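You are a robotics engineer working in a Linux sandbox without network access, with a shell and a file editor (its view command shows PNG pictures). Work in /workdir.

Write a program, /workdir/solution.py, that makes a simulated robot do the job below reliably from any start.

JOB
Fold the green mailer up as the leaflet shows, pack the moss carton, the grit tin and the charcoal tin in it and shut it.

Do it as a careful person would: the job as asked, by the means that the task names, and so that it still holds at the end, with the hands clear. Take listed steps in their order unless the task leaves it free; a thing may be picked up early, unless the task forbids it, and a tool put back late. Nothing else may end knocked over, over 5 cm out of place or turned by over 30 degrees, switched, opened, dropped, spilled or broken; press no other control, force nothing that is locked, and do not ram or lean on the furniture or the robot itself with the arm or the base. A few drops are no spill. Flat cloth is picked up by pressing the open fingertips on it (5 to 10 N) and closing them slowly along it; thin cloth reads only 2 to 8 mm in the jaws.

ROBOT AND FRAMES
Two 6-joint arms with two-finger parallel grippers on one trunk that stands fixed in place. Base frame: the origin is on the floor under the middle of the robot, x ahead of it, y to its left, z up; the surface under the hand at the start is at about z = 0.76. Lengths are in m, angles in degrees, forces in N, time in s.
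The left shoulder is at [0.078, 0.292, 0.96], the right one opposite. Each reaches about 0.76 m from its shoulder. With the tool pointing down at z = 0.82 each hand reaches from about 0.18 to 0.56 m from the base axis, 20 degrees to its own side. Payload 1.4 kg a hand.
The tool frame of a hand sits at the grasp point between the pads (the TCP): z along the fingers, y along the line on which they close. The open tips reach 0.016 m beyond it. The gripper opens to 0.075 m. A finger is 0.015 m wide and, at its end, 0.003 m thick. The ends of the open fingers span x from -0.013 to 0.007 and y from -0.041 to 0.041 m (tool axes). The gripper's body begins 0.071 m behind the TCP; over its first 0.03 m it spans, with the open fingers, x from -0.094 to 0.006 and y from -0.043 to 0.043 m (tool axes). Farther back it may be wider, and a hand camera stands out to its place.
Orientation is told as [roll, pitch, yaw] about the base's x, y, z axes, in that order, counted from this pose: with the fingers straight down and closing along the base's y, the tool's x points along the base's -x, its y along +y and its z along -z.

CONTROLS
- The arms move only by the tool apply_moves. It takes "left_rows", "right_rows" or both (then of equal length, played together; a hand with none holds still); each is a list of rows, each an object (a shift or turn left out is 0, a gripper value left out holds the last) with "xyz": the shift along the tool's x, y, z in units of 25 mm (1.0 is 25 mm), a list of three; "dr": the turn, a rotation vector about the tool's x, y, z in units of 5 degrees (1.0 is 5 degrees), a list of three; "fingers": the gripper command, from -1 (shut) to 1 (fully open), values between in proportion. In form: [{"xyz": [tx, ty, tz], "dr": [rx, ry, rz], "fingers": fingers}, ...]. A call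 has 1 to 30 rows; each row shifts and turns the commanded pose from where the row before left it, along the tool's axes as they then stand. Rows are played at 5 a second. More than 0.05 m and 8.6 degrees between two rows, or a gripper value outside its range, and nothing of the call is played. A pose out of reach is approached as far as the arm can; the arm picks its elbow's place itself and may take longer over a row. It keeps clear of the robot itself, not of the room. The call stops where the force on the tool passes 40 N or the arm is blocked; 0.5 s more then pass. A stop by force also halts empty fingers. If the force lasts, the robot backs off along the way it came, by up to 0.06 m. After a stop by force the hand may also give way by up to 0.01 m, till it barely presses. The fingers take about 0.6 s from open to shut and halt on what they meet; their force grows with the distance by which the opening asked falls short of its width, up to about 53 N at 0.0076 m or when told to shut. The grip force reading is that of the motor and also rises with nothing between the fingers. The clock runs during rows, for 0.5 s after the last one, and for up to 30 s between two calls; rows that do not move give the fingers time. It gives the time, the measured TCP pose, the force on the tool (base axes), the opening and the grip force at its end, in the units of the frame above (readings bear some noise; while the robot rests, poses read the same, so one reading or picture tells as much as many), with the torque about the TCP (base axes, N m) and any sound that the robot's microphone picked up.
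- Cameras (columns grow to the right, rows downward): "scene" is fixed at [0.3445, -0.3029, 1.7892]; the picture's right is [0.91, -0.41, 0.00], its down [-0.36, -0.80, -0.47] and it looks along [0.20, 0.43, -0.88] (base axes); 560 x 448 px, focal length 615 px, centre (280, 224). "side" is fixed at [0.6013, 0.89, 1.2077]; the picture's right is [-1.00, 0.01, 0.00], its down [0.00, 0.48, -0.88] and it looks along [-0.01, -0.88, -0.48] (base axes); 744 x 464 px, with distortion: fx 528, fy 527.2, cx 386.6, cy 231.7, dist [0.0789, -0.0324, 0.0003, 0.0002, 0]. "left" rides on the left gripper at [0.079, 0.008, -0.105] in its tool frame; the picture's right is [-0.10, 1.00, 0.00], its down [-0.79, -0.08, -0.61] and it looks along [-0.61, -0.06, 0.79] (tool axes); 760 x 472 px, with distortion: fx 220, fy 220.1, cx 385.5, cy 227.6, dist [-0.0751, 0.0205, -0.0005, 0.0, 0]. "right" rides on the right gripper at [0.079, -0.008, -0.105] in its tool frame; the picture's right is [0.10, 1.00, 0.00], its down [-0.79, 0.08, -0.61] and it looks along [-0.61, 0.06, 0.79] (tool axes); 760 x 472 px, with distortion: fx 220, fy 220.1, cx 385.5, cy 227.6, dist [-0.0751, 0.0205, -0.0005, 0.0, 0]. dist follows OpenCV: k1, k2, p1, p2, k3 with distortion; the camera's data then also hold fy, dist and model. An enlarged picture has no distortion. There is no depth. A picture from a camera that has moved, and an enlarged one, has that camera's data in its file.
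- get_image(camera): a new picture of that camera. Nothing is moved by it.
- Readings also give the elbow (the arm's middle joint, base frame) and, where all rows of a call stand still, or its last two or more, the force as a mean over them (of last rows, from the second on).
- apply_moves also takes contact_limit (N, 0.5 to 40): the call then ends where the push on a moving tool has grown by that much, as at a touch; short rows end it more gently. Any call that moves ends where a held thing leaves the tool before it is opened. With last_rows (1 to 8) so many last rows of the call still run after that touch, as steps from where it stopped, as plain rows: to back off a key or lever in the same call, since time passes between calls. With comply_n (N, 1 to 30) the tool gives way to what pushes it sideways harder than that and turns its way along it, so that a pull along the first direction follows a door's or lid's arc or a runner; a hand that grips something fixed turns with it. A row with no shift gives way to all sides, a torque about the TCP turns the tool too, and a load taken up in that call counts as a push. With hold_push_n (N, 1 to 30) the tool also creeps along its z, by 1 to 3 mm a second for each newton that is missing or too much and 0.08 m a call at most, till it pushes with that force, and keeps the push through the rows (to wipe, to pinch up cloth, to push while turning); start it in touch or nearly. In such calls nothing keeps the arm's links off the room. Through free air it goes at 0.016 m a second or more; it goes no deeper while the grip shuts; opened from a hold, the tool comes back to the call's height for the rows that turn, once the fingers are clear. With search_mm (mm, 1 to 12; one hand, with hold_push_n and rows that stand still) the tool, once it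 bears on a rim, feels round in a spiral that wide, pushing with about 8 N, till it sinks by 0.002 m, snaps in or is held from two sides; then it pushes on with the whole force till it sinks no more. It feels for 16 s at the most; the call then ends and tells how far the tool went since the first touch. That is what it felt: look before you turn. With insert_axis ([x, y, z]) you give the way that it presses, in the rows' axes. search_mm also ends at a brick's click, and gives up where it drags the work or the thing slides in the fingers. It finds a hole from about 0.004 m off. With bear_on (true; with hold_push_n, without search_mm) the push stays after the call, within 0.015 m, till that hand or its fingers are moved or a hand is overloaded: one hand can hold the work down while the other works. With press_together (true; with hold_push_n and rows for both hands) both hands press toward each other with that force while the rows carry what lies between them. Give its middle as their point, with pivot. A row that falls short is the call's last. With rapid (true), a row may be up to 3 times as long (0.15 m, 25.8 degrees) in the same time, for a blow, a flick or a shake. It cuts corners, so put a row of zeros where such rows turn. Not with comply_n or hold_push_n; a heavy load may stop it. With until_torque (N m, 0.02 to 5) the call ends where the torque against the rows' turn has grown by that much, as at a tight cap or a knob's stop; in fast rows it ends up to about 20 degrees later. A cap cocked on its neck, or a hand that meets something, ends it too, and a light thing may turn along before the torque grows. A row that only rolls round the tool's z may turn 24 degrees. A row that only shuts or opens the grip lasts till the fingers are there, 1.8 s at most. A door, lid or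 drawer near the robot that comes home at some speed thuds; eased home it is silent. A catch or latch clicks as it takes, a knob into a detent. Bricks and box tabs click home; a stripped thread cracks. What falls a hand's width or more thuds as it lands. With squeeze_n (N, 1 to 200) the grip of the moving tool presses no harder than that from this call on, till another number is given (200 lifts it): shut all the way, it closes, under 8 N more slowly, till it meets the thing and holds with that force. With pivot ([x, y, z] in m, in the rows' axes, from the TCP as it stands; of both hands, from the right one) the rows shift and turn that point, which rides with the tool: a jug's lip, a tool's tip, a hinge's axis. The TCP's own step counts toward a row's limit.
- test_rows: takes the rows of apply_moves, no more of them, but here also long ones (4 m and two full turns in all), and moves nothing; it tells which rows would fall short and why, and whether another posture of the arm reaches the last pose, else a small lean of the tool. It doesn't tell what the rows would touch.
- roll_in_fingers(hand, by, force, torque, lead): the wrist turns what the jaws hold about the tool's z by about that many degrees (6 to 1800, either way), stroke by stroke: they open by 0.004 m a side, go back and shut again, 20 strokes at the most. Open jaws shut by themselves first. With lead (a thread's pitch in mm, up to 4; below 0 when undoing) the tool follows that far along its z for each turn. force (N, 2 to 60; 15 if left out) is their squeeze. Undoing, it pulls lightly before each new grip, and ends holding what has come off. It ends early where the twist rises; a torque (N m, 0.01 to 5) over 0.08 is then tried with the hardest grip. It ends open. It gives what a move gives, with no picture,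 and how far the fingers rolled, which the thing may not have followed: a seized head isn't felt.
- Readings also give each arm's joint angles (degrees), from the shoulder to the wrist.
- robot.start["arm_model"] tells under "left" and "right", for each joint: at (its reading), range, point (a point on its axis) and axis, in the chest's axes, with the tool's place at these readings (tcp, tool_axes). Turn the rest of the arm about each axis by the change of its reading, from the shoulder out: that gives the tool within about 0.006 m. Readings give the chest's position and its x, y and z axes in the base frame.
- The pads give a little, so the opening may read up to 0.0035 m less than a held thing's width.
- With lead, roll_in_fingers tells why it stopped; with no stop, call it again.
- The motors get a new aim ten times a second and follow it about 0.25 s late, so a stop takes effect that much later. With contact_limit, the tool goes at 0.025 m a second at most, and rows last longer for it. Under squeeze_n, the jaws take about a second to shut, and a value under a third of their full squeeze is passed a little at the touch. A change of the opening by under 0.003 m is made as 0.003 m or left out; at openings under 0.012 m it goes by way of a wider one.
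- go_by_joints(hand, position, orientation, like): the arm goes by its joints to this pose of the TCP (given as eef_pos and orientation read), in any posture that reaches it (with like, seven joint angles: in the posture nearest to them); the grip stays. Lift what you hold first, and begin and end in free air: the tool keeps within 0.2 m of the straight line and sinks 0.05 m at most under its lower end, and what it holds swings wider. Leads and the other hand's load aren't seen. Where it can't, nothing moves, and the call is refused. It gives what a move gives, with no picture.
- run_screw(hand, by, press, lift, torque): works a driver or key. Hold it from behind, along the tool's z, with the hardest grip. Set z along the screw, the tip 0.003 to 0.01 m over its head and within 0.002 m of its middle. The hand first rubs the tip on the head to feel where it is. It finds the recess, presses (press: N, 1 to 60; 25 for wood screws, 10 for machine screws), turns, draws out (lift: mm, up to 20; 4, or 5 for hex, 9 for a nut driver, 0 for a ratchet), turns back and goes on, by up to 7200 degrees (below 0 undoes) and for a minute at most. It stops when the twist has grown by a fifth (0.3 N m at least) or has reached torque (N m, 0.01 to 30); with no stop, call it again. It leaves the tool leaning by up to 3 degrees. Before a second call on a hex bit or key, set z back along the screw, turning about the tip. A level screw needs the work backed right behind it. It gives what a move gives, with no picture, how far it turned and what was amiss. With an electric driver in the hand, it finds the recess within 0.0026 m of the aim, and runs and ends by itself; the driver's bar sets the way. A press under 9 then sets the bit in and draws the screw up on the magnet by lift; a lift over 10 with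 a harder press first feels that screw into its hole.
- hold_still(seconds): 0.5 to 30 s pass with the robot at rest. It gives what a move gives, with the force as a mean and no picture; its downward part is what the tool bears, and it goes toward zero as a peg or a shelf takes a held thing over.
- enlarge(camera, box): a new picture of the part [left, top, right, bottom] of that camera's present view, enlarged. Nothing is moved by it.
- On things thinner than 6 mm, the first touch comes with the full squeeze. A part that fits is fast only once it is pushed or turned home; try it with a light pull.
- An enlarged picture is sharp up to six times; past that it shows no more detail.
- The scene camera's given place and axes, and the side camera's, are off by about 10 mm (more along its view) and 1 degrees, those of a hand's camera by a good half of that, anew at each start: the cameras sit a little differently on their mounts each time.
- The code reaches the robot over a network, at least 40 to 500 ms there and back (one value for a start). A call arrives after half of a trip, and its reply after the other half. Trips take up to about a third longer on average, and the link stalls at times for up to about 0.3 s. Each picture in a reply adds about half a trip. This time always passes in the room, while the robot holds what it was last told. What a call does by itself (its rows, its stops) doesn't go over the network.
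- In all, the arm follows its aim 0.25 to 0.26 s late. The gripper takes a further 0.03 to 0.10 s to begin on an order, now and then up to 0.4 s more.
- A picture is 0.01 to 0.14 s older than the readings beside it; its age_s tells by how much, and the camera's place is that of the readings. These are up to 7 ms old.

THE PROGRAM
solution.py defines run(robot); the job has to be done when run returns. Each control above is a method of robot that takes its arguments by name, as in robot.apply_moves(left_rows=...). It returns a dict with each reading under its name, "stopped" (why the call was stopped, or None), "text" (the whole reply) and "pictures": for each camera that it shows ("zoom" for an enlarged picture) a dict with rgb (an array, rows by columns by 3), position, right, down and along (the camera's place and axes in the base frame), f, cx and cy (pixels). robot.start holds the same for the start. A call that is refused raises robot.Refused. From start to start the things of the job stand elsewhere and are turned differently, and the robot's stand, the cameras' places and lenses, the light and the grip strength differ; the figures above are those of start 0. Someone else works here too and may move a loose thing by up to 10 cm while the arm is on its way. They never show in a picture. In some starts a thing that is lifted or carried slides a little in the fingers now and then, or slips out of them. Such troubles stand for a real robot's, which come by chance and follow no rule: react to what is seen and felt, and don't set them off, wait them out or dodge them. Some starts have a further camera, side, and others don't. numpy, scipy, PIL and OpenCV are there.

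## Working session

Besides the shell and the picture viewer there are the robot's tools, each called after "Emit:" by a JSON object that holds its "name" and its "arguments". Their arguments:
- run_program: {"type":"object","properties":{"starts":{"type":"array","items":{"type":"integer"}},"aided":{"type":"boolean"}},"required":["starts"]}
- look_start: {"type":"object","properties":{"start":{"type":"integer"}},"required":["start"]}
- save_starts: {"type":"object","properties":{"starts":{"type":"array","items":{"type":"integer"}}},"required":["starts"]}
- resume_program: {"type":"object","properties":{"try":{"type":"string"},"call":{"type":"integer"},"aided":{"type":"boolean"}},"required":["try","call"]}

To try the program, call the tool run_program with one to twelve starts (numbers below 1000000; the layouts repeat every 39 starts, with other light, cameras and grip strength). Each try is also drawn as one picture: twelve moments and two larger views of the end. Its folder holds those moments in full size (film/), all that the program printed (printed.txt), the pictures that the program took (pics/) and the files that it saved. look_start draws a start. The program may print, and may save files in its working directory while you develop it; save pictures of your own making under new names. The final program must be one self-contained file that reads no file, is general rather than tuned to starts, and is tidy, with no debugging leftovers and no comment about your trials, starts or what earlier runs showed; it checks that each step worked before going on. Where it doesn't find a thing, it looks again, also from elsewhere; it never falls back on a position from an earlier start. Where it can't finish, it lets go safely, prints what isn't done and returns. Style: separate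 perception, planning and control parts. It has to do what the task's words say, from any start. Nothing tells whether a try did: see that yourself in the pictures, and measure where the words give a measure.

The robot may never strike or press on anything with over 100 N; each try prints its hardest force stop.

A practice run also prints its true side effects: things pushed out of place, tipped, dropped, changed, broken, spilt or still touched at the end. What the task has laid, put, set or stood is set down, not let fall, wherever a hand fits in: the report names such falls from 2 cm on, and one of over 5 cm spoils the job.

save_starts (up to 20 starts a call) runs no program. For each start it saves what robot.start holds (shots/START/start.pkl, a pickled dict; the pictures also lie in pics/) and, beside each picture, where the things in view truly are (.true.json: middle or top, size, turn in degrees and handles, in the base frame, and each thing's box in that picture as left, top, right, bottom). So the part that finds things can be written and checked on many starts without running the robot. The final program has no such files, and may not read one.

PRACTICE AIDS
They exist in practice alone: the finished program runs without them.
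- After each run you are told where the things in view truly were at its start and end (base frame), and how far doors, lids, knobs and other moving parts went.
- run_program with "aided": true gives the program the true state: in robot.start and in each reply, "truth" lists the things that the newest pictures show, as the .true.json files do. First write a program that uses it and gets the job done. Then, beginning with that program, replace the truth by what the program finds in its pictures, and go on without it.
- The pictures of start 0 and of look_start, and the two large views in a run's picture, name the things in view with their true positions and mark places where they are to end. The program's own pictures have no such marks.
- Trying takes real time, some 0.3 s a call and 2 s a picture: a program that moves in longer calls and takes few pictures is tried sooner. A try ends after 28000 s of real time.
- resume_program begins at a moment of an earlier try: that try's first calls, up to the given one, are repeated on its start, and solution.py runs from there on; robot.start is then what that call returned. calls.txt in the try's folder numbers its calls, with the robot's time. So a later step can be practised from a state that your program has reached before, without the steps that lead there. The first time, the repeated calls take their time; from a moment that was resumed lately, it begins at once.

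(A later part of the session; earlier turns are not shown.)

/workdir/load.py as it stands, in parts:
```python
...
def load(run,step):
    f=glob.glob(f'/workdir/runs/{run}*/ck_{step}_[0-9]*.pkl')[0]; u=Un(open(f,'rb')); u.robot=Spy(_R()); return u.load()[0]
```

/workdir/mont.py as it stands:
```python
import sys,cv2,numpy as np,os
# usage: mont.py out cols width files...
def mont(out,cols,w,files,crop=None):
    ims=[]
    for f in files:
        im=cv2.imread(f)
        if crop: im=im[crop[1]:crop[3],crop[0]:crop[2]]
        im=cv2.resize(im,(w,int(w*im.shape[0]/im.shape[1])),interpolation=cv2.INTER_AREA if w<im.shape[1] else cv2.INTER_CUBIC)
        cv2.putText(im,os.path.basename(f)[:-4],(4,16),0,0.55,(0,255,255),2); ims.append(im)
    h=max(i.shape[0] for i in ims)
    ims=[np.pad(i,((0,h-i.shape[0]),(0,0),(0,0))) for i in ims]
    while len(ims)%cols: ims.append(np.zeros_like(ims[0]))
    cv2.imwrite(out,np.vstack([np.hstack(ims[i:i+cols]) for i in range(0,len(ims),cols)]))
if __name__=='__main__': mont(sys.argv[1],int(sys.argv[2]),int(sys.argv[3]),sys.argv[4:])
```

```bash
cd /workdir; cat src/d_ctl.py; cat dev.py; cat fake.py; cat mk lg fall
```

```text
# ======================================================================================
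# Control
# ======================================================================================

class Bump(Trouble):
    """A move was stopped before its end."""


class Hands:
    """Moves the two hands through true poses with given pushes, and takes the pictures."""

    def __init__(self, robot):
        self.robot, self.reading = robot, robot.start
        self.arms = {hand: Arm(hand) for hand in SIDE}
        self.aim = {hand: self.read_pose(hand) for hand in SIDE}
        self.opening = {hand: self.reading[f'{hand}_opening'] for hand in SIDE}
        self.push = {hand: np.zeros(3) for hand in SIDE}
        self.cameras = {}
        self.clicks = 0
        self.laden = False

    def read_pose(self, hand):
        roll, pitch, yaw = self.reading[f'{hand}_orientation']
        return frame(turn(Z, yaw) @ turn(Y, pitch) @ turn(X, roll) @ Arm.DOWN,
                     self.reading[f'{hand}_eef_pos'])

    def joints(self, hand):
        return self.arms[hand].true_joints(self.read_pose(hand), -self.push[hand])

    def pose(self, hand):
        return self.arms[hand].true_pose(self.read_pose(hand), -self.push[hand])

    def tip(self, hand, point=TIP):
        return carry(self.pose(hand), point)

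    def force(self, hand, point=TIP):
        arm = self.arms[hand]
        return arm.exerted(arm.solve(self.aim[hand]), arm.solve(self.read_pose(hand)), point)

    def width(self, hand):
        return self.reading[f'{hand}_opening']

    def balls(self, hand):
        return self.arms[hand].balls(self.joints(hand), self.width(hand))

    def view(self, camera, box=None):
        """A new picture, with the camera's pose as far as it has been measured."""
        if box is None:
            picture = self.robot.get_image(camera=camera)['pictures'][camera]
        else:
            picture = self.robot.enlarge(camera=camera, box=box)['pictures']['zoom']
        view = View(picture)
        if camera in self.cameras:
            view.pose = self.cameras[camera]
        elif camera in SIDE and self.arms[camera].mount is not None:
            view.pose = self.pose(camera) @ self.arms[camera].mount
        view.blockers = tuple(np.concatenate(part) for part in zip(*map(self.balls, SIDE)))
        return view

    def play(self, steps, rest=2, **options):
        """Play each hand's list of (motors' aim, opening), one row for each, and let them rest."""
        rows = {}
        for hand, aims in steps.items():
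            rows[hand] = []
            for aim, opening in aims:
                pose = self.arms[hand].forward(aim)
                step = difference(self.aim[hand], pose)
                rows[hand].append({'xyz': (step[:3] / 0.025).tolist(), 'dr': (step[3:] / 5).tolist(),
                                   'fingers': float(np.clip(2 * opening / WIDE - 1, -1, 1))})
                self.aim[hand], self.opening[hand] = pose, opening
        count = max(map(len, rows.values())) + rest
        for first in range(0, count, 30):
            self.reading = self.robot.apply_moves(**options, **{
                f'{hand}_rows': (part + [{}] * count)[first:min(first + 30, count)]
                for hand, part in rows.items()})
            self.clicks += (self.reading.get('heard') or '').count('click')
            reason = self.reading['stopped'] or ''
            if reason or 'approached as far as' in self.reading['text']:
                meant = {hand: [(self.arms[hand].solve(self.aim[hand]), self.opening[hand])] for hand in SIDE}
                for hand in SIDE if reason else rows:
                    self.aim[hand] = self.read_pose(hand)
                stop_log(self)
                if 'left the tool' in reason and not self.laden:
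                    done = first + int(re.search(r'row (\d+)', reason).group(1))
                    return self.resume(meant | steps, done, rest, **options)
                for hand in SIDE if reason else rows:
                    self.push[hand] = np.zeros(3)
                raise Bump(reason or 'a pose was out of reach')

    def resume(self, steps, done, rest, **options):
        """Go on with steps that were cut short because card slid in the fingers."""
        left = {}
        for hand, aims in steps.items():
            (aim, opening), *later = aims[min(done, len(aims)) - 1:]
            start = self.arms[hand].solve(self.aim[hand])
            count = int(3 * self.rows_between(hand, start, aim)) + 1
            left[hand] = [(joints, opening) for joints in np.linspace(start, aim, count + 1)[1:]] + later
        self.play(left, rest, **options)

    def rows_between(self, hand, start, end):
        step = difference(*self.arms[hand].forward(np.array([start, end])))
        return max(norm(step[:3]) / 0.036, norm(step[3:]) / 7.5)

    def travel(self, hand, path, opening, rest=1):
        """Follow closely spaced joint angles through free air."""
        arm = self.arms[hand]
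        aims = np.vstack([arm.solve(self.aim[hand]), arm.motor_aim(arm.base @ arm.forward(path[1:]))])
        times = np.cumsum([0] + [self.rows_between(hand, a, b) + 1e-6 for a, b in zip(aims, aims[1:])])
        count = int(times[-1] + 3)
        speeds = np.minimum(1, 0.35 * np.minimum(np.arange(count) + 1, count - np.arange(count)))
        ticks = np.cumsum(speeds) / speeds.sum() * times[-1]
        self.push[hand] = np.zeros(3)
        self.play({hand: [(np.array([np.interp(t, times, column) for column in aims.T]), opening)
                          for t in ticks]}, rest)

    def follow(self, *strokes, rest=2, **options):
        """Run strokes of one hand or of both, waypoint by waypoint and in step."""
        steps = {stroke.hand: [] for stroke in strokes}
        last = {hand: (self.arms[hand].solve(self.aim[hand]), self.opening[hand]) for hand in steps}
        for index in range(len(strokes[0].ways)):
            goals, count = {}, 1
            for stroke in strokes:
                hand, way, arm = stroke.hand, stroke.ways[index], self.arms[stroke.hand]
                aim = arm.motor_aim(stroke.poses[index], way.push, way.point)
                if np.isnan(aim).any():
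                    raise Trouble('a pose is out of reach')
                goals[hand], self.push[hand] = (aim, way.opening), way.push
                travel = norm(carry(arm.forward(aim) - arm.forward(last[hand][0]), TIP))
                count = max(count, self.rows_between(hand, last[hand][0], aim), 5 * travel / way.speed - 0.2)
            for hand, goal in goals.items():
                steps[hand] += zip(*(np.linspace(a, b, int(np.ceil(count)) + 1)[1:]
                                     for a, b in zip(last[hand], goal)))
            last = goals
        self.play(steps, rest, **options)

    def run(self, stroke):
        """Follow a stroke; where it dwells, make up for what the tip falls short, and wait."""
        done = 0
        for index, way in enumerate(stroke.ways):
            if way.dwell:
                self.follow(stroke.part(done, index + 1))
                shift = np.zeros(3)
                for _ in range(3):
                    short = carry(stroke.poses[index], way.point) - self.tip(stroke.hand, way.point)
                    if norm(short) < 0.003 or norm(shift) > 0.018 or norm(self.force(stroke.hand)) > 9:
                        break
                    shift += unit(short) * min(norm(short), 0.012)
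                    self.follow(stroke.part(index, index + 1).shifted(shift))
                self.reading = self.robot.hold_still(seconds=way.dwell)
                done = index + 1
        if done < len(stroke.ways):
            self.follow(stroke.part(done))

    def grip(self, hand, opening, rest=4, **options):
        self.play({hand: [(self.arms[hand].solve(self.aim[hand]), opening)]}, rest, **options)


# ---- dev hooks ----
import pickle,io,base64,zlib,traceback,time
np.set_printoptions(suppress=True,linewidth=220,precision=1)
_log=open('log.txt','a')
def log(*a): print(*a,file=_log,flush=True)
SHORT={'front wall':'front','back wall':'back','lid':'lid','tuck flap':'tuck'}
for _h in SIDE:
    for _a,_b in (('front ear',)*2,('back ear',)*2,('outer wall','outer'),('wall top','top'),('inner wall','inner'),('lid wing','wing')): SHORT[f'{_h} {_a}']=f'{_h} {_b}'
def ab(n): return ''.join(w[0] for w in n.split()) if ' ' in n else n[:2].upper()
def show(A): return ' '.join(('%s=%.1f' if n in('lid','back') and A.get('lid',0)>70 else '%s=%.0f')%(ab(n),a) for n,a in A.items() if abs(a)>=1.5)
class Spy:
    def __init__(s,r,n=0): s.r=r; s.n=n; s.start=r.start; s.Refused=r.Refused; s.truth={}; s.t=0; s.pic=None; s.note(r.start)
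    def note(s,x):
        for t in x.get('truth',[]): s.truth[t['name']]=t
        s.t=x.get('time_s',s.t)
        if x.get('pictures'): s.pic=list(x['pictures'].values())[0]
    def __getattr__(s,name):
        def f(**k):
            x=getattr(s.r,name)(**k); s.n+=1; s.note(x)
            if name in('apply_moves','hold_still'):
                for k2 in x:
                    if k2 not in('text','pictures','truth','stopped','time_s') and not k2.startswith(('left','right','chest','stopped')): log('   KEY',s.n,k2,x[k2])
                for l in x['text'].split('\n'):
                    if not l.startswith(('left_','right_','time_s','chest','left joints','right joints')): log('   TXT',s.n,l[:200])
            return x
        return f
class Pk(pickle.Pickler):
    def persistent_id(s,o):
        if isinstance(o,Spy): return '@robot'
        if isinstance(o,type) and globals().get(o.__name__) is o: return o.__name__
class Un(pickle.Unpickler):
    def persistent_load(s,p): return s.robot if p=='@robot' else globals()[p]
Room.goods={}
Hands.clicks=0; Hands.laden=False
def stop_log(s):
    for h in SIDE: log('   STOP',h,'model',s.force(h,np.zeros(3)),'read',-np.array(s.reading[h+'_wrist_force']),'push',s.push[h])
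_follow=Hands.follow
def follow(s,*st,**k):
    try: _follow(s,*st,**k)
    finally:
        if VERBOSE:
            for x in st:
                w=x.ways[-1]; B=inverse(w.mailer.pose)
                log('   %d %s'%(s.robot.n,x.hand[0]),np.round(carry(B,w.place)*1000),'err',rotate(B,s.tip(x.hand,w.point)-carry(x.poses[-1],w.point))*1000,'P',rotate(B,s.force(x.hand,w.point)),'op %.1f'%(1000*s.width(x.hand)),*(['DRIFT',h,d] for h in SIDE for d in [s.force(h,np.zeros(3))+s.reading[h+'_wrist_force']] if norm(d)>6))
Hands.follow=follow
class DevJob(Job):
    def true_mailer(s):
        R=s.hands.robot; t=R.truth.get('green mailer')
        pose=s.gauge@on_table(*t['centre'][:2],t['yaw']+90) if t else s.mailer.pose
        A={SHORT[n[13:]]:t['now'] for n,t in R.truth.items() if n[13:] in SHORT and 'now' in t}
        m=Mailer(pose,s.mailer.angles|A); C={SHORT[n[13:]]:x['centre'] for n,x in R.truth.items() if n[13:] in SHORT}
        def kids(n): return [k for k in PANELS if PANELS[k].parent==n]
        for n in [n for n in m.angles if n not in A]:
            K=[k for k in kids(n)+sum(map(kids,kids(n)),[]) if k in A and (PANELS[k].parent in A or PANELS[k].parent==n or PANELS[k].parent=='lid')]
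            if K and n in('front','back','left outer','right outer'):
                def e(a): f=m.folded({n:a}); return sum(norm(carry(f.frames[k],(PANELS[k].outline.min(0)+PANELS[k].outline.max(0))/2)-carry(s.gauge,C[k]))**2 for k in K)
                A[n]=float(min(range(-5,160),key=e)); m=m.folded({n:A[n]})
        return m,[ab(n) for n in s.mailer.angles if n not in A],t
    def survey(s):
        R=s.hands.robot; Job.survey(s); t=R.truth['green mailer']
        s.gauge=s.mailer.pose@inverse(on_table(*t['centre'][:2],t['yaw']+90))
        a,b=(np.array(R.truth[n]['centre'][:2]) for n in('grit tin','charcoal tin')); r=s.planner.room
        s.planner.room=Room(*find_table(s.hands.view('scene')),s.gauge@on_table(*(a+b)/2,np.degrees(np.arctan2(*(b-a)[::-1]))))
        log('misfit %.2f'%s.misfit,'gauge',difference(on_table(*t['centre'][:2],t['yaw']+90),s.mailer.pose)*[1e3,1e3,1e3,1,1,1],'table %.3f %.3f'%(s.planner.room.front,s.planner.room.left))
    def find_goods(s):
        R=s.hands.robot; s.hands.view('scene'); r=s.planner.room
        for n in GOODS:
            if n not in R.truth:
                x,y=np.clip(View(s.scene_pic).pixels(r.tray[:3,3]),[80,64],[480,384]).astype(int).tolist(); s.hands.view('scene',[x-80,y-64,x+80,y+64])
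            t=R.truth[n]; r.goods[n]=s.gauge@frame(turn(Z,t['yaw']),[*t['centre'][:2],t['foot_top_z'][0]])
    def look(s,*a,**k):
        R=s.hands.robot; R.truth={}; V={}
        c=View(s.scene_pic).pixels(s.mailer.at(40,0,60)); x,y=np.clip(c,[110,88],[450,360]).astype(int).tolist()
        for n,box in (('scene',[x-110,y-88,x+110,y+88]),('left',None),('right',None)):
            v=s.hands.view(n,box); V[n]=(R.pic,v.pose,v.blockers)
        m,missing,t=s.true_mailer()
        for n in [n for n in m.angles if abs(m.angles[n])>8 or abs(s.mailer.angles[n])>8]:
            if ab(n) in missing:
                x,y=np.clip(View(s.scene_pic).pixels(carry(m.frames[n],PANELS[n].outline.mean(0))),[30,24],[530,424]).astype(int).tolist()
                s.hands.view('scene',[x-30,y-24,x+30,y+24]); m,missing,t=s.true_mailer()
        pickle.dump(dict(call=R.n,views=V,truth=(m.pose,m.angles),expected=(s.mailer.pose,s.mailer.angles),missing=missing,raw=R.truth),open('looks.pkl','ab'))
        log('%d %.0fs LOOK'%(R.n,R.t),np.round(m.pose[:2,3]*1000),'%.0f'%yaw_of(m.pose),'tilt',t and t['tilt'],show(m.angles),'?'+','.join(missing) if missing else '')
        s.mailer=m
        G=[(n[:4],carry(inverse(m.pose)@s.gauge,R.truth[n]['centre'])*1000,round(wrap(R.truth[n]['yaw']-yaw_of(m.pose),180)),R.truth[n]['tilt']) for n in GOODS if n in R.truth]
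        G=[g for g in G if abs(g[1][1])<100]
        if G: log('    goods',*G)
def run(robot):
    spy=Spy(robot)
    if CHECK:
        u=Un(io.BytesIO(zlib.decompress(base64.b64decode(CHECK)))); u.robot=spy; job,done,spy.n=u.load(); steps=DevJob.STEPS[DevJob.STEPS.index(done)+1:]
    else: job=DevJob(spy); steps=DevJob.STEPS; job.scene_pic=robot.start['pictures']['scene']
    for name in steps:
        log('==',name,spy.n,'%.0fs'%spy.t)
        try: getattr(job,name)()
        except Exception as e:
            log('FAILED',repr(e),[f.name for f in traceback.extract_tb(e.__traceback__)][1:] if isinstance(e,Trouble) else traceback.format_exc()[-600:])
            job.look(); break
        job.hands.reading={k:v for k,v in job.hands.reading.items() if k not in('pictures','truth')}
        with open(f'ck_{name}_{spy.n}.pkl','wb') as f: Pk(f).dump((job,name,spy.n))
        if name==LAST: break
def peek(s,tag,hand,point=TIP,B=None):
    R=s.hands.robot; R.truth={}; c=View(s.scene_pic).pixels(s.mailer.at(0,SIDE[hand]*80,30)); x,y=np.clip(c,[70,56],[490,392]).astype(int).tolist()
    s.hands.view('scene',[x-60,y-48,x+60,y+48]); m,_,t=s.true_mailer(); I=inverse(B if B is not None else s.mailer.pose); r=s.hands.reading
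    log(R.n,tag,'tip',carry(I,s.hands.tip(hand,point))*1000,'P',rotate(I,s.hands.force(hand,point)),'op %.1f g %.1f'%(r[hand+'_opening']*1000,r[hand+'_gripper_force']),'box',(I@m.pose)[:2,3]*1000,'%.0f'%yaw_of(I@m.pose),show({n:a for n,a in m.angles.items() if ab(n) not in _ and not n.startswith(OTHER[hand])}),'tab %.1f'%(SIDE[hand]*carry(inverse(m.pose),m.at(0,SIDE[hand]*231,0,hand+' inner'))[1]*1000))
    return m
# offline kinematic stand-in: python3 fake.py START [first step]
import sys,pickle,time,traceback
exec(''.join(open(f'src/{f}.py').read() for f in ('a_geo','b_per','b_per2','c_plan','d_ctl','e_job')))
from scipy.spatial.transform import Rotation as Rot
np.set_printoptions(suppress=True,linewidth=200,precision=1)
L=pickle.load(open('layouts.pkl','rb')); V='-v' in sys.argv
def angles_of(R,m):
    R=m.pose[:3,:3].T@R@Arm.DOWN; a=Rot.from_matrix(R).as_euler('YXZ',degrees=True); return np.round([-a[0],a[1],a[2]]).astype(int).tolist()
class FakeHands(Hands):
    t=0
    def put(s,h,T,op):
        e=Rot.from_matrix(T[:3,:3]@Arm.DOWN).as_euler('xyz',degrees=True); s.reading=dict(s.reading); s.reading.update({h+'_orientation':e,h+'_eef_pos':T[:3,3],h+'_opening':op})
    def play(s,steps,rest=2,**o):
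        s.t+=.2*(max(map(len,steps.values()))+rest)+.8
        for h,a in steps.items():
            for q,op in a:
                T=s.arms[h].forward(q); d=difference(s.aim[h],T); assert norm(d[:3])<.05 and norm(d[3:])<8.6,d
                s.aim[h]=T; s.opening[h]=op
            s.put(h,T,op)
    def follow(s,*st,**k):
        Hands.follow(s,*st,**k)
        if any(x.ways[-1].point is PALM for x in st): s.clicks+=2
        for x in st: a=s.arms[x.hand]; q=a.joints_at(x.poses[-1]); s.put(x.hand,a.forward(q-a.SAG*sum(a.torques(q,-x.ways[-1].push))),x.ways[-1].opening)
class FakeJob(Job):
    def look(s,*a,**k):
        for h in SIDE:
            if s.hands.opening[h]==.04 and getattr(s,'rolling',None)==h: s.mailer=s.mailer.folded({f'{h} {p}':90 for p in('outer','top','inner')})
    def roll_over(s,h): s.rolling=h; Job.roll_over(s,h); s.rolling=None
    def find_goods(s): s.planner.room.goods={n:frame(turn(Z,y),[*c[:2],.726]) for n,(c,y) in s.lay['goods'].items()}
    def survey(s):
        for h in SIDE: s.park(h)
        s.mailer=Mailer(s.lay['blank']); s.planner.room=Room(s.lay['front'],s.lay['left'],s.lay['tray'])
    def approach(s,st):
        if V: print('    ',st.hand[0],np.round(carry(inverse(s.mailer.pose),st.ways[1].place)*1000),angles_of(st.rotation,s.mailer),'m %.1f'%(st.margin*1000))
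        if V and st.margin<.003: print("        ",explain(s.planner,st.hand,st.ways,(st.rotation[None],0),s.hands.balls(OTHER[st.hand])))
        s.worst=min(s.worst,st.margin); Job.approach(s,st)
def explain(p,hand,ways,choices,other=None):
    arm=p.arms[hand]; R=choices[0]; T={}
    for i,w in enumerate(ways):
        P=w.poses(R); q=arm.joints_at(P); T[i,'reach']=np.minimum(arm.leeway(arm.motor_aim(P,w.push,w.point)),arm.leeway(q))/1000-.005
        q=np.nan_to_num(q); c,r=arm.balls(q,w.opening); need=r+p.keep
        for n,b in zip(['table','beam','bench','rtab','leaf','tray'],[p.room.table]+p.room.around+p.room.on_tray):
            T[i,n]=(b.gaps(c)-need)[:,FINGERS if 'table' in w.touch and n in('table','tray') else 0:].min(1)
        for n,f in w.mailer.frames.items():
            l=(c-f[:3,3])@f[:3,:3]; g=np.hypot(np.maximum(PANELS[n].outside(l),0),l[...,2])-CARD/2-need
            if n not in w.touch: T[i,n+'/f']=g[:,:FINGERS].min(1)
            T[i,n]=g[:,FINGERS:].min(1)
        if other is not None: T[i,'arm']=sphere_gaps(c,r,*other)-p.APART
    K=list(T); M=np.array([T[k] for k in K]); b=M.min(0).argmax()
    return 'best %s: '%angles_of(R[b],ways[0].mailer)+' '.join('%d:%s=%.0f'%(*K[i],M[i,b]*1000) for i in np.argsort(M[:,b])[:6])
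_st=Planner.strokes; CALLS=[]
def strokes(p,*a):
    CALLS.append(a); return _st(p,*a)
Planner.strokes=strokes
class R:
    def hold_still(s,seconds): j.hands.t+=seconds; return j.hands.reading
def peek(s,tag,h,*a): return s.mailer.folded({f'{h} {p}':90 for p in('outer','top','inner')})
for st in map(int,sys.argv[1].split(',')):
    r=R(); r.start=pickle.load(open(f'shots/{st}/start.pkl','rb')); j=FakeJob(r); j.hands.__class__=FakeHands; j.lay=L[st]; out=[]
    for name in j.STEPS:
        t=time.time(); j.worst=.099
        if V: print(name)
        try: getattr(j,name)()
        except Trouble as e:
            out.append(f'{name} FAILED {e} @{[f.lineno and f.name for f in traceback.extract_tb(sys.exc_info()[2])][1:]}')
            if V or '-e' in sys.argv:
                for a in CALLS[-int(sys.argv[-1]) if sys.argv[-1].isdigit() else -2:]: print('  !',a[0],explain(j.planner,*a))
            break
        out.append('%s %.0f/%.0fs'%(name,j.worst*1000,time.time()-t))
    print(st,np.round(j.mailer.pose[:2,3]*1000),'%.0fs'%j.hands.t,' '.join(out),flush=True)
#!/usr/bin/env python3
# ./mk LAST [run-prefix done-step] [-q]   (dev build)   |   ./mk final
import sys,glob,base64,zlib,os
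a=[x for x in sys.argv[1:] if x!='-q']; s=''.join(open(f).read() for f in sorted(glob.glob('src/*.py')))
if a[0]!='final':
    ck=''
    if len(a)>2:
        f=glob.glob(f'runs/{a[1]}*/ck_{a[2]}_[0-9]*.pkl')[0]; ck=base64.b64encode(zlib.compress(open(f,'rb').read())).decode(); print(f)
    s+=f'\nLAST={a[0]!r}\nVERBOSE={"-q" not in sys.argv}\nCHECK={ck!r}\n'+open('dev.py').read()+(open('exp.py').read() if os.path.exists('exp.py') else '')
compile(s,'solution.py','exec'); open('solution.py','w').write(s)
#!/bin/bash
# ./lg RUN [lines]
cat runs/$1*/log.txt | grep -v "TXT\|goods\|KEY" | sed 's/ [lr][fb]e=\(89\|90\)//g; s/ [lr][oti]=\(88\|89\|90\|91\)//g; s/ tab .*//; s/  */ /g; s/\[ /[/g' | cut -c1-170 | tail -${2:-90}
#!/bin/bash
export OMP_NUM_THREADS=1
(python3 fake.py 0,2,4,6,8,10,12,14,16,18,20,22,24 "$@" > f1.txt & python3 fake.py 1,3,5,7,9,11,13,15,17,19,21,23 "$@" > f2.txt; wait); cat f1.txt f2.txt | sed 's/survey [0-9/s]* //; s/\/[0-9]*s//g; s/\([a-z]\)[a-z]*_\([a-z]\)[a-z]* \(-\?[0-9]\)/\1\2\3/g' | cut -c1-250
```

```bash
cd /workdir; cat src/e_job.py
```

```text
# ======================================================================================
# The job
# ======================================================================================

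PARK = {'left': frame(Arm.DOWN, [0.30, 0.37, 1.02]), 'right': frame(Arm.DOWN, [0.30, -0.35, 1.02])}
FAR_AWAY = Mailer(on_table(5, 0, 0))


class Job:
    def __init__(self, robot):
        self.hands = Hands(robot)
        self.arms = self.hands.arms
        start = {name: View(picture) for name, picture in robot.start['pictures'].items()}
        self.seats = {hand: inverse(self.hands.read_pose(hand)) @ start[hand].pose for hand in SIDE}
        self.planner = Planner(self.arms, Room(*find_table(start['scene'])))
        self.mailer = FAR_AWAY
        self.held = None

    def go(self, hand, pose, opening=None, rest=1, load=0.):
        """Take a hand to a pose through free air."""
        opening = self.hands.opening[hand] if opening is None else opening
        start, goal = self.hands.joints(hand), self.arms[hand].joints_at(pose)
        other = self.hands.balls(OTHER[hand])
        if sphere_gaps(*self.arms[hand].balls(goal, opening), *other) < Planner.APART / 2:
            raise Trouble(f'the other arm is in the way of the {hand} hand')
        for width in (opening, self.hands.opening[hand]):
            path = self.planner.path(hand, start, goal, width, self.mailer, other, load)
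            if path is not None:
                return self.hands.travel(hand, path, width, rest)
        raise Trouble(f'the {hand} hand finds no free way')

    def park(self, hand):
        if norm(self.hands.tip(hand) - carry(PARK[hand], TIP)) > 0.03:
            self.go(hand, PARK[hand])

    def approach(self, stroke):
        self.go(stroke.hand, stroke.poses[0], stroke.ways[0].opening)

    def run_stroke(self, stroke):
        self.approach(stroke)
        self.hands.run(stroke)
        self.mailer = stroke.ways[-1].mailer

    def options(self, hand, variants, choices, other=None):
        strokes = [stroke for rank, ways in enumerate(variants)
                   for stroke in self.planner.strokes(hand, ways, (choices[0], choices[1] + 0.5 * rank), other)]
        if not strokes:
            raise Trouble(f'the {hand} hand cannot get at the mailer')
        return sorted(strokes, key=lambda stroke: -stroke.score)

    def choose(self, hand, variants, choices):
        """The best stroke that is clear of the other arm where it stands."""
        return self.options(hand, variants, choices, self.hands.balls(OTHER[hand]))[0]

    def survey(self):
        """Find the blank, and measure the arms and cameras against it."""
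        for hand in SIDE:
            self.park(hand)
        blank, _ = find_blank([self.hands.view('scene')])
        sightings, mounts = [], {}
        for hand in SIDE:
            views = []
            for pose in self.planner.survey_poses(hand, blank, self.seats[hand], self.hands.balls(OTHER[hand])):
                self.go(hand, pose, WIDE, rest=2)
                views.append(self.hands.view(hand))
                camera, information, fit = camera_from_blank(views[-1], blank, [0.02] * 3 + [3] * 3)
                if fit > 0.5:
                    sightings.append((hand, self.hands.read_pose(hand), camera, information))
            mounts[hand] = mount_from_fingers(views[:3], self.seats[hand])
            self.park(hand)
        self.mailer, self.misfit = calibrate(self.arms, sightings, mounts, self.seats, blank)
        scene = self.hands.view('scene')
        self.hands.cameras['scene'] = camera_from_blank(scene, self.mailer, [0.015] * 3 + [1.5] * 3, (14, 8, 5, 3, 2))[0]

    def lay_out(self):
        """Slide the blank to where a finger gets at its front edge."""
        shift = self.planner.room.prying_place(self.mailer)
        goal = self.mailer.pose[:3, 3] + shift
        for _ in range(4):
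            if norm(shift) < 0.009:
                return
            self.run_stroke(self.choose('left', [drag_ways(self.mailer, shift)], ANY_POSTURE))
            self.look()
            shift = goal - self.mailer.pose[:3, 3]

    def floor_holds(self, hand, later, spots=((20, 20), (20, 45), (-10, 20), (20, 65), (-10, 65), (-25, 65)), force=14):
        return self.options(hand, [press_ways(self.mailer, (u, SIDE[hand] * v), force, later) for u, v in spots], ANY_POSTURE)

    def hold_floor(self, stroke):
        self.approach(stroke)
        self.hands.follow(stroke.part(1, 4))
        self.held, self.hold_way = stroke, stroke.ways[3]

    def let_go(self):
        stroke, self.held = self.held, None
        way = self.hold_way
        loose = Way(way.place, way.mailer, stroke.ways[0].opening, facing=way.facing, swing=way.swing)
        clear = Way(way.place + way.swing @ stroke.ways[0].swing.T @ (stroke.ways[0].place - stroke.ways[1].place), way.mailer, loose.opening, swing=way.swing)
        if self.hands.push[stroke.hand].any():
            self.hands.follow(Stroke(stroke.hand, [loose.but(opening=way.opening, speed=0.05)], stroke.rotation), rest=1)
        if loose.opening != way.opening:
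            self.hands.grip(stroke.hand, loose.opening, 3)
        self.hands.follow(Stroke(stroke.hand, [clear], stroke.rotation), rest=0)

    def edge_options(self, hand, build, pitches, other=None):
        strokes = [stroke for spin, v in itertools.product((-90, 90), SIDE[hand] * np.array([28, 50]))
                   for stroke in self.planner.strokes(hand, build(v, np.sign(spin)), postures(
                       self.mailer.pose, pitches, around(0, 20, 5), either(spin)), other)]
        if not strokes:
            raise Trouble('no finger gets at the front edge')
        return sorted(strokes, key=lambda stroke: -stroke.score)

    def lever(self, hands):
        """Bend the flat front wall up so far that a finger gets under it."""
        stroke = self.first_of(*(functools.partial(self.edge_options, hand, functools.partial(lever_ways, self.mailer), either(2.5),
                                   self.hands.balls(OTHER[hand])) for hand in hands))[0]
        hand = stroke.hand
        self.approach(stroke)
        self.hands.follow(stroke.part(0, 4))
        self.hands.grip(hand, 0, 6, squeeze_n=12)
        self.hands.follow(stroke.part(4, 9), rest=4)
        self.hands.follow(stroke.part(9), squeeze_n=200)
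        self.mailer = stroke.ways[-1].mailer
        self.look()

    def wedge_team(self, hand, force):
        works = self.edge_options(hand, lambda v, finger: wedge_ways(self.mailer, v, finger, 132, 1), around(22, 3, 3))
        spots = [(u, v) for u in (12, 24) for v in (0, 20, 45)]
        return self.planner.team(self.floor_holds(OTHER[hand], [self.mailer.folded({'front': 135})], spots, force), works)

    def first_of(self, *plans):
        """The result of the first plan that can be made."""
        for plan in plans[:-1]:
            try:
                return plan()
            except Trouble:
                pass
        return plans[-1]()

    def raise_front(self):
        self.park('left')
        hands = ['left', 'right'][::1 if yaw_of(self.mailer.pose) < 25 else -1]
        overhang = self.mailer.at(-120.7, SIDE[hands[0]] * 40)[0] < self.planner.room.front - 0.018
        for _ in range(3):
            if not overhang and self.mailer.angles['front'] < 6:
                self.lever(hands)
        hold, work = self.first_of(*(functools.partial(self.wedge_team, hand, force) for force in (22, 17, 13) for hand in hands))
        for hand in SIDE:
            self.park(hand)
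        self.hold_floor(hold)
        self.run_stroke(work)
        self.look()
        self.park(work.hand)
        self.let_go()

    def carry_to(self, hand, pose):
        """Take the mailer by its front wall and slide it to a pose."""
        start = self.mailer.pose
        moves = [blend(start, pose, share) @ inverse(start) for share in np.linspace(0.25, 1, 4)]
        self.hold_wall(self.wall_grips(hand, moves=moves)[0], len(moves))
        self.look()

    def set_out(self):
        self.park('left')
        self.carry_to('right', self.planner.room.work_place(self.mailer, 12))
        self.let_go()

    def wall_grips(self, hand, angles=(), moves=(), spots=(30, 55), slant=25):
        side = SIDE[hand]
        variants = []
        for v in spots:
            ways = front_grip_ways(self.mailer, side * v, angles)
            variants.append(ways + [carried(ways[-1], move) for move in moves])
        return self.options(hand, variants, postures(self.mailer.pose, either(0), around(-side * slant, 30, 5), either(-90, 90)))

    def hold_wall(self, stroke, turns=0):
        self.approach(stroke)
        self.hands.follow(stroke.part(0, 2))
        self.hands.grip(stroke.hand, 0)
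        self.hands.follow(stroke.part(2, 3 + turns))
        self.held, self.hold_way = stroke, stroke.ways[2 + turns]
        self.mailer = self.hold_way.mailer

    def rolled(self, side, angle, pivot):
        """The motion that raises one side of the mailer."""
        return hinge(self.mailer.at(0, -side * pivot), self.mailer.along(X), side * angle)

    def tilt(self, move):
        self.hands.follow(Stroke(self.held.hand, [carried(self.hold_way, move).but(speed=0.04)], self.held.rotation))

    def bear_down(self, force=12):
        self.hands.follow(Stroke(self.held.hand, [self.hold_way.but(push=-force * Z, speed=0.04)], self.held.rotation))

    def side_holds(self, hand, later=()):
        side = SIDE[hand]
        return self.options(hand, [press_ways(self.mailer, (u, side * v), 16, later) for u in (-15, 5) for v in (150, 180)],
                            postures(self.mailer.pose, around(10, 30, 15), around(-side * 30, 20), around(0, 90, 30)))

    def raise_back(self):
        flat, roll = self.mailer, self.rolled(1, 11, 130)
        lifted = flat.moved(roll @ flat.pose)

        def lift(mailer):
            return [lid_way(mailer, angle, out=-4) for angle in (10, 24, 38, 52, 66, 82)] + [lid_way(mailer, 28, 28, -4)]

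        def swing(mailer):
            return ([lid_way(mailer, angle, 30) for angle in (30, 48, 66, 82, 100, 118)] + [lid_way(mailer, 134, 30).but(dwell=8)]
                    + [lid_way(mailer, angle, 68) for angle in (110, 88)] + [lid_way(mailer, 68, 68, out) for out in (0, 50)])

        slip = [lid_way(flat, 0, out=out).but(mailer=lifted) for out in (42, -4)]
        works = self.options('left', [slip + lift(flat) + swing(flat)], postures(flat.pose, around(15, 30), around(-54, 12, 4), around(0, 30)))
        hold, work = self.planner.team(self.floor_holds('right', [flat.folded({'back': 84})], force=15), [work.part(0, 9) for work in works])
        grip = self.planner.team(self.wall_grips('right', moves=[roll]), [work.part(0, 2)])[0]
        self.hold_wall(grip)
        self.approach(work)
        self.tilt(roll)
        self.hands.follow(work.part(0, 2))
        self.tilt(np.eye(4))
        self.let_go()
        self.mailer = flat
        self.hold_floor(hold)
        self.look()
        flat = flat.moved(self.mailer.pose)
        self.hands.run(Stroke('left', lift(flat), work.rotation))
        peek(self, 'down', 'left')
        self.mailer = flat.folded({'back': 30})
        self.let_go()
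        self.look()
        later = [flat.folded({'back': a}) for a in (100, 135)] + [flat.folded({'front': a}) for a in (110, 140, 165)]
        self.hold_floor(self.side_holds('right', later)[0])
        self.hands.run(Stroke('left', swing(flat.moved(self.mailer.pose)), work.rotation))
        self.mailer = self.mailer.folded({'back': 74})
        self.look()

    def overbend(self):
        work = self.choose('left', [fold_ways(self.mailer, 'front', (-110, v), 162, sag=0.012, dwell=12) for v in (25, -25)], ANY_POSTURE)
        self.approach(work)
        self.hands.run(work)
        self.mailer = work.ways[-1].mailer
        self.look()
        self.park('left')
        self.let_go()

    def turn_ears(self, hand):
        side = SIDE[hand]
        for name, u in ((f'{hand} front ear', -82), (f'{hand} back ear', 80)):
            ways = fold_ways(self.mailer, name, (u, side * 128), 142)
            if u > 0:
                ways[2:-3] = [way.but(mailer=way.mailer.folded({'back': 92}), touch=[name]) for way in ways[2:-3]]
            self.run_stroke(self.choose(hand, [ways], postures(self.mailer.pose, around(15, 18, 6), around(-side * 32, 18, 6), around(side * 65, 48, 12))))
            self.look()
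        self.park(hand)

    def left_ears(self):
        self.look()
        self.hold_wall(self.wall_grips('right', (90,), [], (45, 30), 32)[0], 1)
        self.bear_down()
        self.look()
        self.turn_ears('left')
        self.let_go()
        peek(self, 'loose', 'right')
        self.park('right')

    def right_ears(self):
        self.look()
        self.hold_wall(self.wall_grips('left', (90,), [self.rolled(-1, 13, 110)], (45, 30), 32)[0], 1)
        self.bear_down()
        self.look()
        self.turn_ears('right')

    def turn_wall(self, angle):
        """Turn the front wall in the hand that grips it."""
        way = self.hold_way
        move = hinge(way.mailer.at(-56.5, 0, 1.5), way.mailer.along(Y), angle - way.mailer.angles['front'])
        self.hold_way = carried(way, move).but(mailer=way.mailer.folded({'front': angle}))
        self.mailer = self.mailer.folded({'front': angle})
        self.tilt(np.eye(4))

    def raise_side(self, hand):
        side = SIDE[hand]
        roll = self.rolled(side, 13, 110 if hand == 'right' else 95)
        lifted = self.mailer.moved(roll @ self.mailer.pose)
        work = self.choose(hand, [heave_ways(self.mailer, lifted, hand, u) for u in (0, -10, 10)],
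                           postures(self.mailer.pose, around(10, 30), around(-side * 50, 10, 5), around(0, 30, 15)))
        self.approach(work)
        self.tilt(roll)
        self.hands.follow(work.part(0, 2))
        self.tilt(np.eye(4))
        self.bear_down()
        self.hands.follow(work.part(2))
        self.mailer = work.ways[-1].mailer

    def ear_hold(self, hand):
        return self.options(hand, [ear_grip_ways(self.mailer, hand)], postures(self.mailer.pose, around(40, 15, 5), either(0), either(0)))

    def roll_over(self, hand):
        ears = {f'{hand} {part} ear': 90 for part in ('front', 'back')}
        work = self.options(hand, [roll_over_ways(self.mailer.folded(ears), hand)], postures(self.mailer.pose, either(44), either(0), either(0)))[0]
        self.approach(work)
        self.hands.follow(work.part(0, 8))
        if hand == 'right':
            self.let_go()
            self.look()
            self.hold_wall(self.choose('left', [ear_grip_ways(self.mailer, 'left')], postures(self.mailer.pose, around(40, 15, 5), either(0), either(0))), 2)
            self.bear_down(8)
        self.look()
        work = Stroke(hand, roll_over_ways(self.mailer, hand), work.rotation)
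        self.hands.follow(work.part(8, -1))
        peek(self, 'over', hand, work.ways[-2].point)
        way = work.ways[-1]
        clicks = self.hands.clicks
        self.hands.follow(Stroke(hand, [way], work.rotation), rest=4)
        peek(self, 'pinch', hand)
        if self.hands.width(hand) > 0.0115:
            deep = way.but(place=way.place - 0.007 * Z, swing=turn(self.mailer.along(Y), 14))
            self.hands.follow(Stroke(hand, [way.but(opening=0.04), deep.but(opening=0.04), deep], work.rotation), rest=4)
            peek(self, 'deep', hand)
        low = way.but(place=carry(work.poses[-1], PALM) + 0.001 * Z, point=PALM, opening=0.0125, speed=GENTLE)
        self.hands.grip(hand, low.opening, 2)
        self.hands.follow(Stroke(hand, [low], work.rotation), rest=0)
        for force in (18, 23, 12, 20):
            self.hands.follow(Stroke(hand, [low.but(push=-force * Z, speed=0.06)], work.rotation))
            peek(self, 'load', hand)
            if self.hands.clicks < clicks + 2:
                self.hands.grip(hand, 0.006, 4)
                peek(self, 'shut', hand)
                self.hands.grip(hand, low.opening, 2)
            self.hands.follow(Stroke(hand, [low.but(push=-25 * Z, speed=0.06)], work.rotation))
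            peek(self, 'press', hand)
            if self.hands.clicks >= clicks + 2:
                break
            self.hands.follow(Stroke(hand, [low.but(speed=0.08)], work.rotation))
        self.hands.follow(Stroke(hand, [low.but(speed=0.12, opening=0.016, push=0 * Z), way.but(opening=0.03)], work.rotation))
        if self.hands.clicks == clicks:
            raise Trouble('no click')
        self.mailer = self.mailer.folded({f'{hand} {part}': 90 for part in ('outer', 'top', 'inner', 'front ear', 'back ear')})
        self.hands.follow(Stroke(hand, [way.but(place=way.place + 0.07 * Z, opening=0.03, speed=0.08)], work.rotation))

    def right_side(self):
        self.turn_wall(87)
        self.raise_side('right')
        self.turn_wall(90)
        self.bear_down()
        self.look()

    def right_over(self):
        self.roll_over('right')
        self.let_go()
        self.park('left')

    def left_side(self):
        self.look()
        start, goal = self.mailer.pose, self.planner.room.work_place(self.mailer, 0)
        moves = [blend(start, goal, share) @ inverse(start) for share in np.linspace(0.25, 1, 4)]
        moves.append(moves[-1] @ self.rolled(1, 13, 95))
        variants = [ways + [carried(ways[-1], move) for move in moves] for ways in (side_grip_ways(self.mailer, 'right', u) for u in (0, -10, 10, 20))]
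        grips = self.options('right', variants, postures(self.mailer.pose, around(45, 15, 5), either(0), either(0)))
        self.hold_wall(grips[0], 4)
        self.look()
        self.raise_side('left')
        self.look()

    def left_over(self):
        self.roll_over('left')
        self.let_go()
        self.park('left')
        self.look()

    def pack_good(self, name, lowered, final):
        room, rounded = self.planner.room, GOODS[name][0] == GOODS[name][1]
        headings = np.arange(25, 56, 5) if rounded else [0]
        choices = np.array([(heading, tilt) for heading in headings for tilt in range(15, 50, 5)], float)
        rotations = self.mailer.pose[:3, :3] @ turn(Z, choices[:, 0]) @ lean(choices[:, 1], 0, 0)
        strokes = []
        for spin in range(0, 360, 20 if rounded else 180):
            ways = pack_ways(self.mailer, name, room.goods[name] @ frame(turn(Z, spin)), lowered, final)
            wide = [way.but(opening=way.opening or GOODS[name][1]) for way in ways]
            strokes += [Stroke('right', ways, s.rotation, s.margin, s.cost) for s in self.planner.strokes(
                'right', wide, (rotations, ((choices[:, 1] - 30) / 30) ** 2), self.hands.balls('left'))]
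        if not strokes:
            raise Trouble(f'the {name} is out of reach')
        work = max(strokes, key=lambda stroke: stroke.score)
        self.approach(work)
        self.hands.follow(work.part(0, 2))
        self.hands.grip('right', 0, 7, squeeze_n=20)
        del room.goods[name]
        self.hands.follow(work.part(3, 4))
        self.go('right', work.poses[4], load=0.03)
        self.look()
        self.hands.follow(work.part(4, 7))
        self.hands.follow(work.part(7, 9))
        self.hands.grip('right', work.ways[9].opening, 3, squeeze_n=200)
        self.hands.follow(work.part(10))
        room.goods[name] = self.mailer.pose @ frame(place=mm(*final, 3))
        self.look()

    def pack(self):
        self.find_goods()
        self.pack_good('moss carton', (4, -34), (4, -34))
        self.pack_good('grit tin', (4, 27), (4, 2))
        self.pack_good('charcoal tin', (10, 53), (10, 44))

    def sideways(self, hand, spins=(-90, 90)):
        return postures(self.mailer.pose, around(0, 10), around(-SIDE[hand] * 68, 16, 4), either(*spins))

    def curl(self, hand, peak=160):
        other = self.hands.balls(OTHER[hand])
        strokes = [stroke for spin in (-90, 90) for stroke in self.planner.strokes(
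            hand, curl_ways(self.mailer, hand, np.sign(spin), peak), self.sideways(hand, [spin]), other)]
        if not strokes:
            raise Trouble('no finger gets at a wing')
        work = max(strokes, key=lambda stroke: stroke.score)
        self.approach(work)
        self.hands.follow(work.part(0, 6))
        peek(self, 'half', hand, work.ways[5].point)
        self.hands.follow(work.part(6, 10), rest=8)
        peek(self, 'peak', hand, work.ways[9].point)
        self.hands.follow(work.part(10))
        self.mailer = work.ways[-1].mailer
        self.look()

    def hold_front(self, hand):
        self.hold_wall(self.wall_grips(hand, (), [], (20, 10, 30), 35)[0])
        self.bear_down()

    def left_wing(self):
        self.look()
        self.hold_front('right')
        self.curl('left')
        self.park('left')
        self.let_go()

    def tuck(self):
        self.park('right')
        self.look()
        self.hold_front('left')
        self.look()
        work = self.choose('right', [twist_ways(self.mailer, v, give, peak) for give, peak in ((18, 110), (22, 108), (22, 102)) for v in (-40, -10)],
                           postures(self.mailer.pose, either(0), around(30, 30, 5), either(-90, 90)))
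        self.approach(work)
        self.hands.follow(work.part(0, 2))
        self.hands.grip('right', 0)
        self.hands.follow(work.part(2, 6))
        peek(self, 'twist', 'right')
        self.hands.follow(work.part(6, 9), rest=4)
        peek(self, 'twist', 'right')
        self.hands.follow(work.part(9, 11))
        self.hands.grip('right', work.ways[-1].opening, 3)
        self.hands.follow(work.part(12))
        self.mailer = work.ways[-1].mailer
        self.look()

    def right_wing(self):
        self.curl('right')
        self.park('right')
        self.let_go()
        self.park('left')

    def shut(self):
        self.look()
        strokes = [stroke for spin, v in itertools.product((-90, 90), (-10, -35)) for stroke in self.planner.strokes(
            'right', shut_ways(self.mailer, np.sign(spin), v), postures(self.mailer.pose, either(0), around(20, 20, 5), either(spin)), self.hands.balls('left'))]
        if not strokes:
            raise Trouble('no hand gets at the lid')
        work = max(strokes, key=lambda stroke: stroke.score)
        self.approach(work)
        for a, b in ((0, 5), (5, 6), (6, 7), (7, 8), (8, 9), (9, 10), (10, 13)):
            self.hands.follow(work.part(a, b))
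            peek(self, 'shut', 'right', work.ways[b - 1].point)
        for dwell in (25, 25, 0):
            self.hands.follow(work.part(13))
            peek(self, 'free', 'right', work.ways[-1].point)
            if dwell:
                self.hands.follow(work.part(11, 13))
                self.hands.robot.hold_still(seconds=dwell)
                peek(self, 'held', 'right', work.ways[-1].point)
        self.hands.robot.hold_still(seconds=15)
        self.mailer = work.ways[-1].mailer
        self.park('right')
        self.look()

    STEPS = ['survey', 'lay_out', 'raise_front', 'set_out', 'raise_back', 'overbend', 'left_ears', 'right_ears', 'right_side', 'right_over', 'left_side', 'left_over', 'pack', 'tuck', 'right_wing', 'left_wing', 'shut']
```

```bash
cd /workdir; export OMP_NUM_THREADS=1; (python3 fake.py 1,6,13 -e 1 > f1.txt & python3 fake.py 15,21 -e 1 > f2.txt; wait); cat f1.txt f2.txt | cut -c1-260; python3 -c "
import pickle,numpy as np
L=pickle.load(open('layouts.pkl','rb'))
for s,l in L.items():
    b=l['blank'];t=l['tray']
    print(s,'F%.2f L%.2f'%(l['front'],l['left']),'blank',np.round(b[:2,3]*1000),'%.0f'%np.degrees(np.arctan2(b[1,0],b[0,0])),'tray',np.round(t[:2,3]*1000),'%.0f'%np.degrees(np.arctan2(t[1,0],t[0,0])),' '.join('%s %d,%d/%.0f'%(n[0],c[0]*1000,c[1]*1000,y) for n,(c,y) in l['goods'].items()))
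"
```

```text
  ! left best [52, -70, 49]: 1:left wing=-6 1:leaf=-5 1:left back ear=-5 2:leaf=-3 15:beam=-2 15:reach=-0
1 [400.  35.] 85s survey 99/0s lay_out 12/0s raise_front 7/2s set_out 23/0s raise_back FAILED the left hand cannot get at the mailer @['raise_back', 'options']
  ! left best [49, -66, 16]: 15:beam=-14 0:bench=-12 1:left wing=-12 1:left back ear=-7 15:reach=-3 1:leaf=-1
6 [392. 225.] 85s survey 99/0s lay_out 21/1s raise_front 4/3s set_out 9/0s raise_back FAILED the left hand cannot get at the mailer @['raise_back', 'options']
  ! left best [33, -60, -11]: 1:left wing=-4 15:beam=-3 1:left back ear=-3 0:left wing/f=-1 1:left wing/f=-0 15:reach=1
13 [410. 195.] 85s survey 99/0s lay_out 21/1s raise_front -1/4s set_out 13/0s raise_back FAILED the left hand cannot get at the mailer @['raise_back', 'options']
  ! left best [52, -70, 29]: 1:leaf=-12 1:left back ear=-10 15:beam=-9 2:leaf=-7 1:left wing=-7 0:leaf=-5
15 [396. 215.] 86s survey 99/0s lay_out 20/1s raise_front -1/3s set_out 10/0s raise_back FAILED the left hand cannot get at the mailer @['raise_back', 'options']
  ! left best [57, -74, 43]: 1:leaf=-10 15:reach=-9 1:left back ear=-8 15:beam=-7 0:leaf=-6 1:left wing=-6
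21 [392.  85.] 85s survey 99/0s lay_out 21/1s raise_front 9/4s set_out 23/0s raise_back FAILED the left hand cannot get at the mailer @['raise_back', 'options']
0 F0.36 L0.66 blank [494. 217.] 0 tray [596. -98.] -5 m 596,-98/83 g 514,-91/91 c 678,-104/90
1 F0.18 L0.44 blank [292.  37.] -30 tray [ 368. -284.] 7 m 368,-283/94 g 287,-293/102 c 450,-274/101
2 F0.28 L0.49 blank [394.  64.] -24 tray [ 473. -288.] -145 m 473,-288/-58 g 540,-241/-50 c 406,-336/-51
3 F0.25 L0.54 blank [342. 125.] -19 tray [ 452. -216.] 56 m 452,-217/143 g 406,-284/151 c 498,-149/150
4 F0.26 L0.43 blank [412.  52.] 29 tray [ 441. -302.] 22 m 441,-302/109 g 365,-333/117 c 517,-271/116
5 F0.21 L0.58 blank [353. 237.] 26 tray [ 400. -132.] -150 m 400,-132/-63 g 471,-91/-55 c 329,-173/-56
6 F0.17 L0.56 blank [337. 257.] 27 tray [ 357. -161.] -101 m 357,-161/-14 g 373,-81/-6 c 341,-241/-7
7 F0.26 L0.46 blank [433. 141.] 61 tray [ 467. -270.] -138 m 467,-271/-51 g 528,-216/-43 c 406,-325/-44
8 F0.28 L0.44 blank [397.  34.] -21 tray [ 444. -324.] -149 m 445,-324/-62 g 515,-282/-54 c 374,-366/-55
9 F0.32 L0.49 blank [448. 122.] -1 tray [ 462. -236.] -20 m 462,-236/67 g 385,-208/75 c 539,-264/74
10 F0.27 L0.47 blank [445. 153.] -9 tray [ 504. -292.] 95 m 504,-292/-179 g 511,-374/-171 c 498,-210/-172
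11 F0.21 L0.55 blank [362. 157.] -12 tray [ 433. -202.] -120 m 433,-202/-33 g 474,-131/-25 c 392,-273/-26
12 F0.28 L0.57 blank [431. 264.] 14 tray [ 412. -196.] -163 m 412,-195/-76 g 490,-171/-68 c 334,-220/-69
13 F0.20 L0.64 blank [357. 225.] -18 tray [ 382. -118.] -28 m 382,-117/59 g 310,-79/67 c 455,-156/66
14 F0.24 L0.43 blank [325.  75.] -13 tray [ 386. -309.] 154 m 386,-309/-119 g 459,-345/-111 c 312,-273/-112
15 F0.18 L0.65 blank [300. 289.] -6 tray [314. -78.] 163 m 314,-78/-110 g 393,-101/-102 c 236,-54/-103
16 F0.28 L0.59 blank [423. 254.] 34 tray [ 434. -121.] -173 m 434,-121/-86 g 515,-111/-78 c 352,-131/-79
17 F0.26 L0.58 blank [419. 242.] 20 tray [ 462. -181.] 85 m 463,-181/172 g 455,-263/180 c 470,-99/179
18 F0.24 L0.45 blank [334.  58.] -6 tray [ 444. -322.] 94 m 443,-323/-179 g 449,-404/-171 c 438,-241/-172
19 F0.23 L0.47 blank [347.   3.] 31 tray [ 398. -288.] -169 m 398,-287/-82 g 479,-272/-74 c 318,-303/-75
20 F0.21 L0.46 blank [402. 104.] 3 tray [ 340. -272.] -81 m 341,-272/6 g 328,-191/14 c 353,-353/13
21 F0.17 L0.55 blank [362. 154.] 15 tray [ 316. -240.] 7 m 316,-241/94 g 234,-250/102 c 397,-231/101
22 F0.22 L0.43 blank [377.  72.] -4 tray [ 384. -323.] -72 m 384,-323/15 g 359,-245/23 c 409,-401/22
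23 F0.26 L0.60 blank [455. 198.] 30 tray [ 434. -103.] 161 m 434,-103/-112 g 511,-130/-104 c 357,-76/-105
24 F0.26 L0.57 blank [472. 187.] -9 tray [ 484. -191.] -110 m 484,-191/-23 g 511,-114/-15 c 456,-268/-16
```

```bash
cd /workdir; python3 -c "
import json,pickle,glob,numpy as np
L=pickle.load(open('layouts.pkl','rb'))
names=set()
for s in range(25):
    T={}
    for f in glob.glob(f'shots/{s}/pics/*.true.json'):
        d=json.load(open(f))
        for t in (d if isinstance(d,list) else d.get('things',d.get('truth',[]))): T[t['name']]=t
    names|=set(T)
    o=[ (n,np.round(np.array(t['centre'])-[L[s]['front'],L[s]['left'],0],3).tolist(),t.get('size'),t.get('yaw')) for n,t in T.items() if 'mailer' not in n and n not in('moss carton','grit tin','charcoal tin')]
    if s<8 or s in (13,15,21): print(s,o)
print(names)
" | cut -c1-330; python3 mont.py /tmp/m.png 3 1500 shots/21/pics/*scene.png shots/6/pics/*scene.png shots/15/pics/*scene.png
```

```text
0 [('plant guide card', [0.018, -1.289, 0.829], [0.105, 0.065, 0.136], -158.0), ('clip jar lid', [-0.032, -1.373, 0.879], None, None), ('paper napkin', [-0.001, -1.316, 0.76], None, None), ('long tweezers', [0.066, -1.387, 0.884], [0.008, 0.01, 0.26], -159.0), ('clip jar', [0.054, -1.376, 0.843], [0.108, 0.107, 0.165], 88.0), ('
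1 [('goods tray', [0.188, -0.725, 0.725], [0.115, 0.26, 0.01], 97.0)]
2 []
3 []
4 [('goods tray', [0.177, -0.728, 0.725], [0.115, 0.26, 0.01], 112.0)]
5 [('goods tray', [0.188, -0.714, 0.725], [0.115, 0.26, 0.01], -60.0)]
6 [('goods tray', [0.185, -0.723, 0.725], [0.115, 0.26, 0.01], -11.0)]
7 []
13 [('plant guide card', [0.024, -1.269, 0.829], [0.105, 0.065, 0.136], -158.0), ('clip jar clip', [0.129, -1.358, 0.882], None, None), ('planting stick', [0.083, -1.367, 0.879], [0.006, 0.006, 0.24], -158.0), ('long tweezers', [0.072, -1.367, 0.884], [0.008, 0.01, 0.26], -159.0), ('clip jar', [0.06, -1.356, 0.843], [0.108, 0.10
15 [('plant guide card', [-0.002, -1.281, 0.829], [0.105, 0.065, 0.136], -158.0), ('clip jar clip', [0.103, -1.37, 0.882], None, None)]
21 []
{'plant guide card', 'green mailer left wall top', 'green mailer left inner wall', 'green mailer inside', 'goods tray', 'green mailer right wall top', 'green mailer right lid wing', 'long tweezers', 'green mailer right outer wall', 'green mailer right inner wall', 'clip jar lid', 'clip jar', 'charcoal tin', 'green mailer left ou
```

View /tmp/m.png

```text
read_image /tmp/m.png failed: ret.returncode=1, ret.stderr=b'convert: the picture is 4500x1200 pixels; each side may be at most 4096\n'
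```

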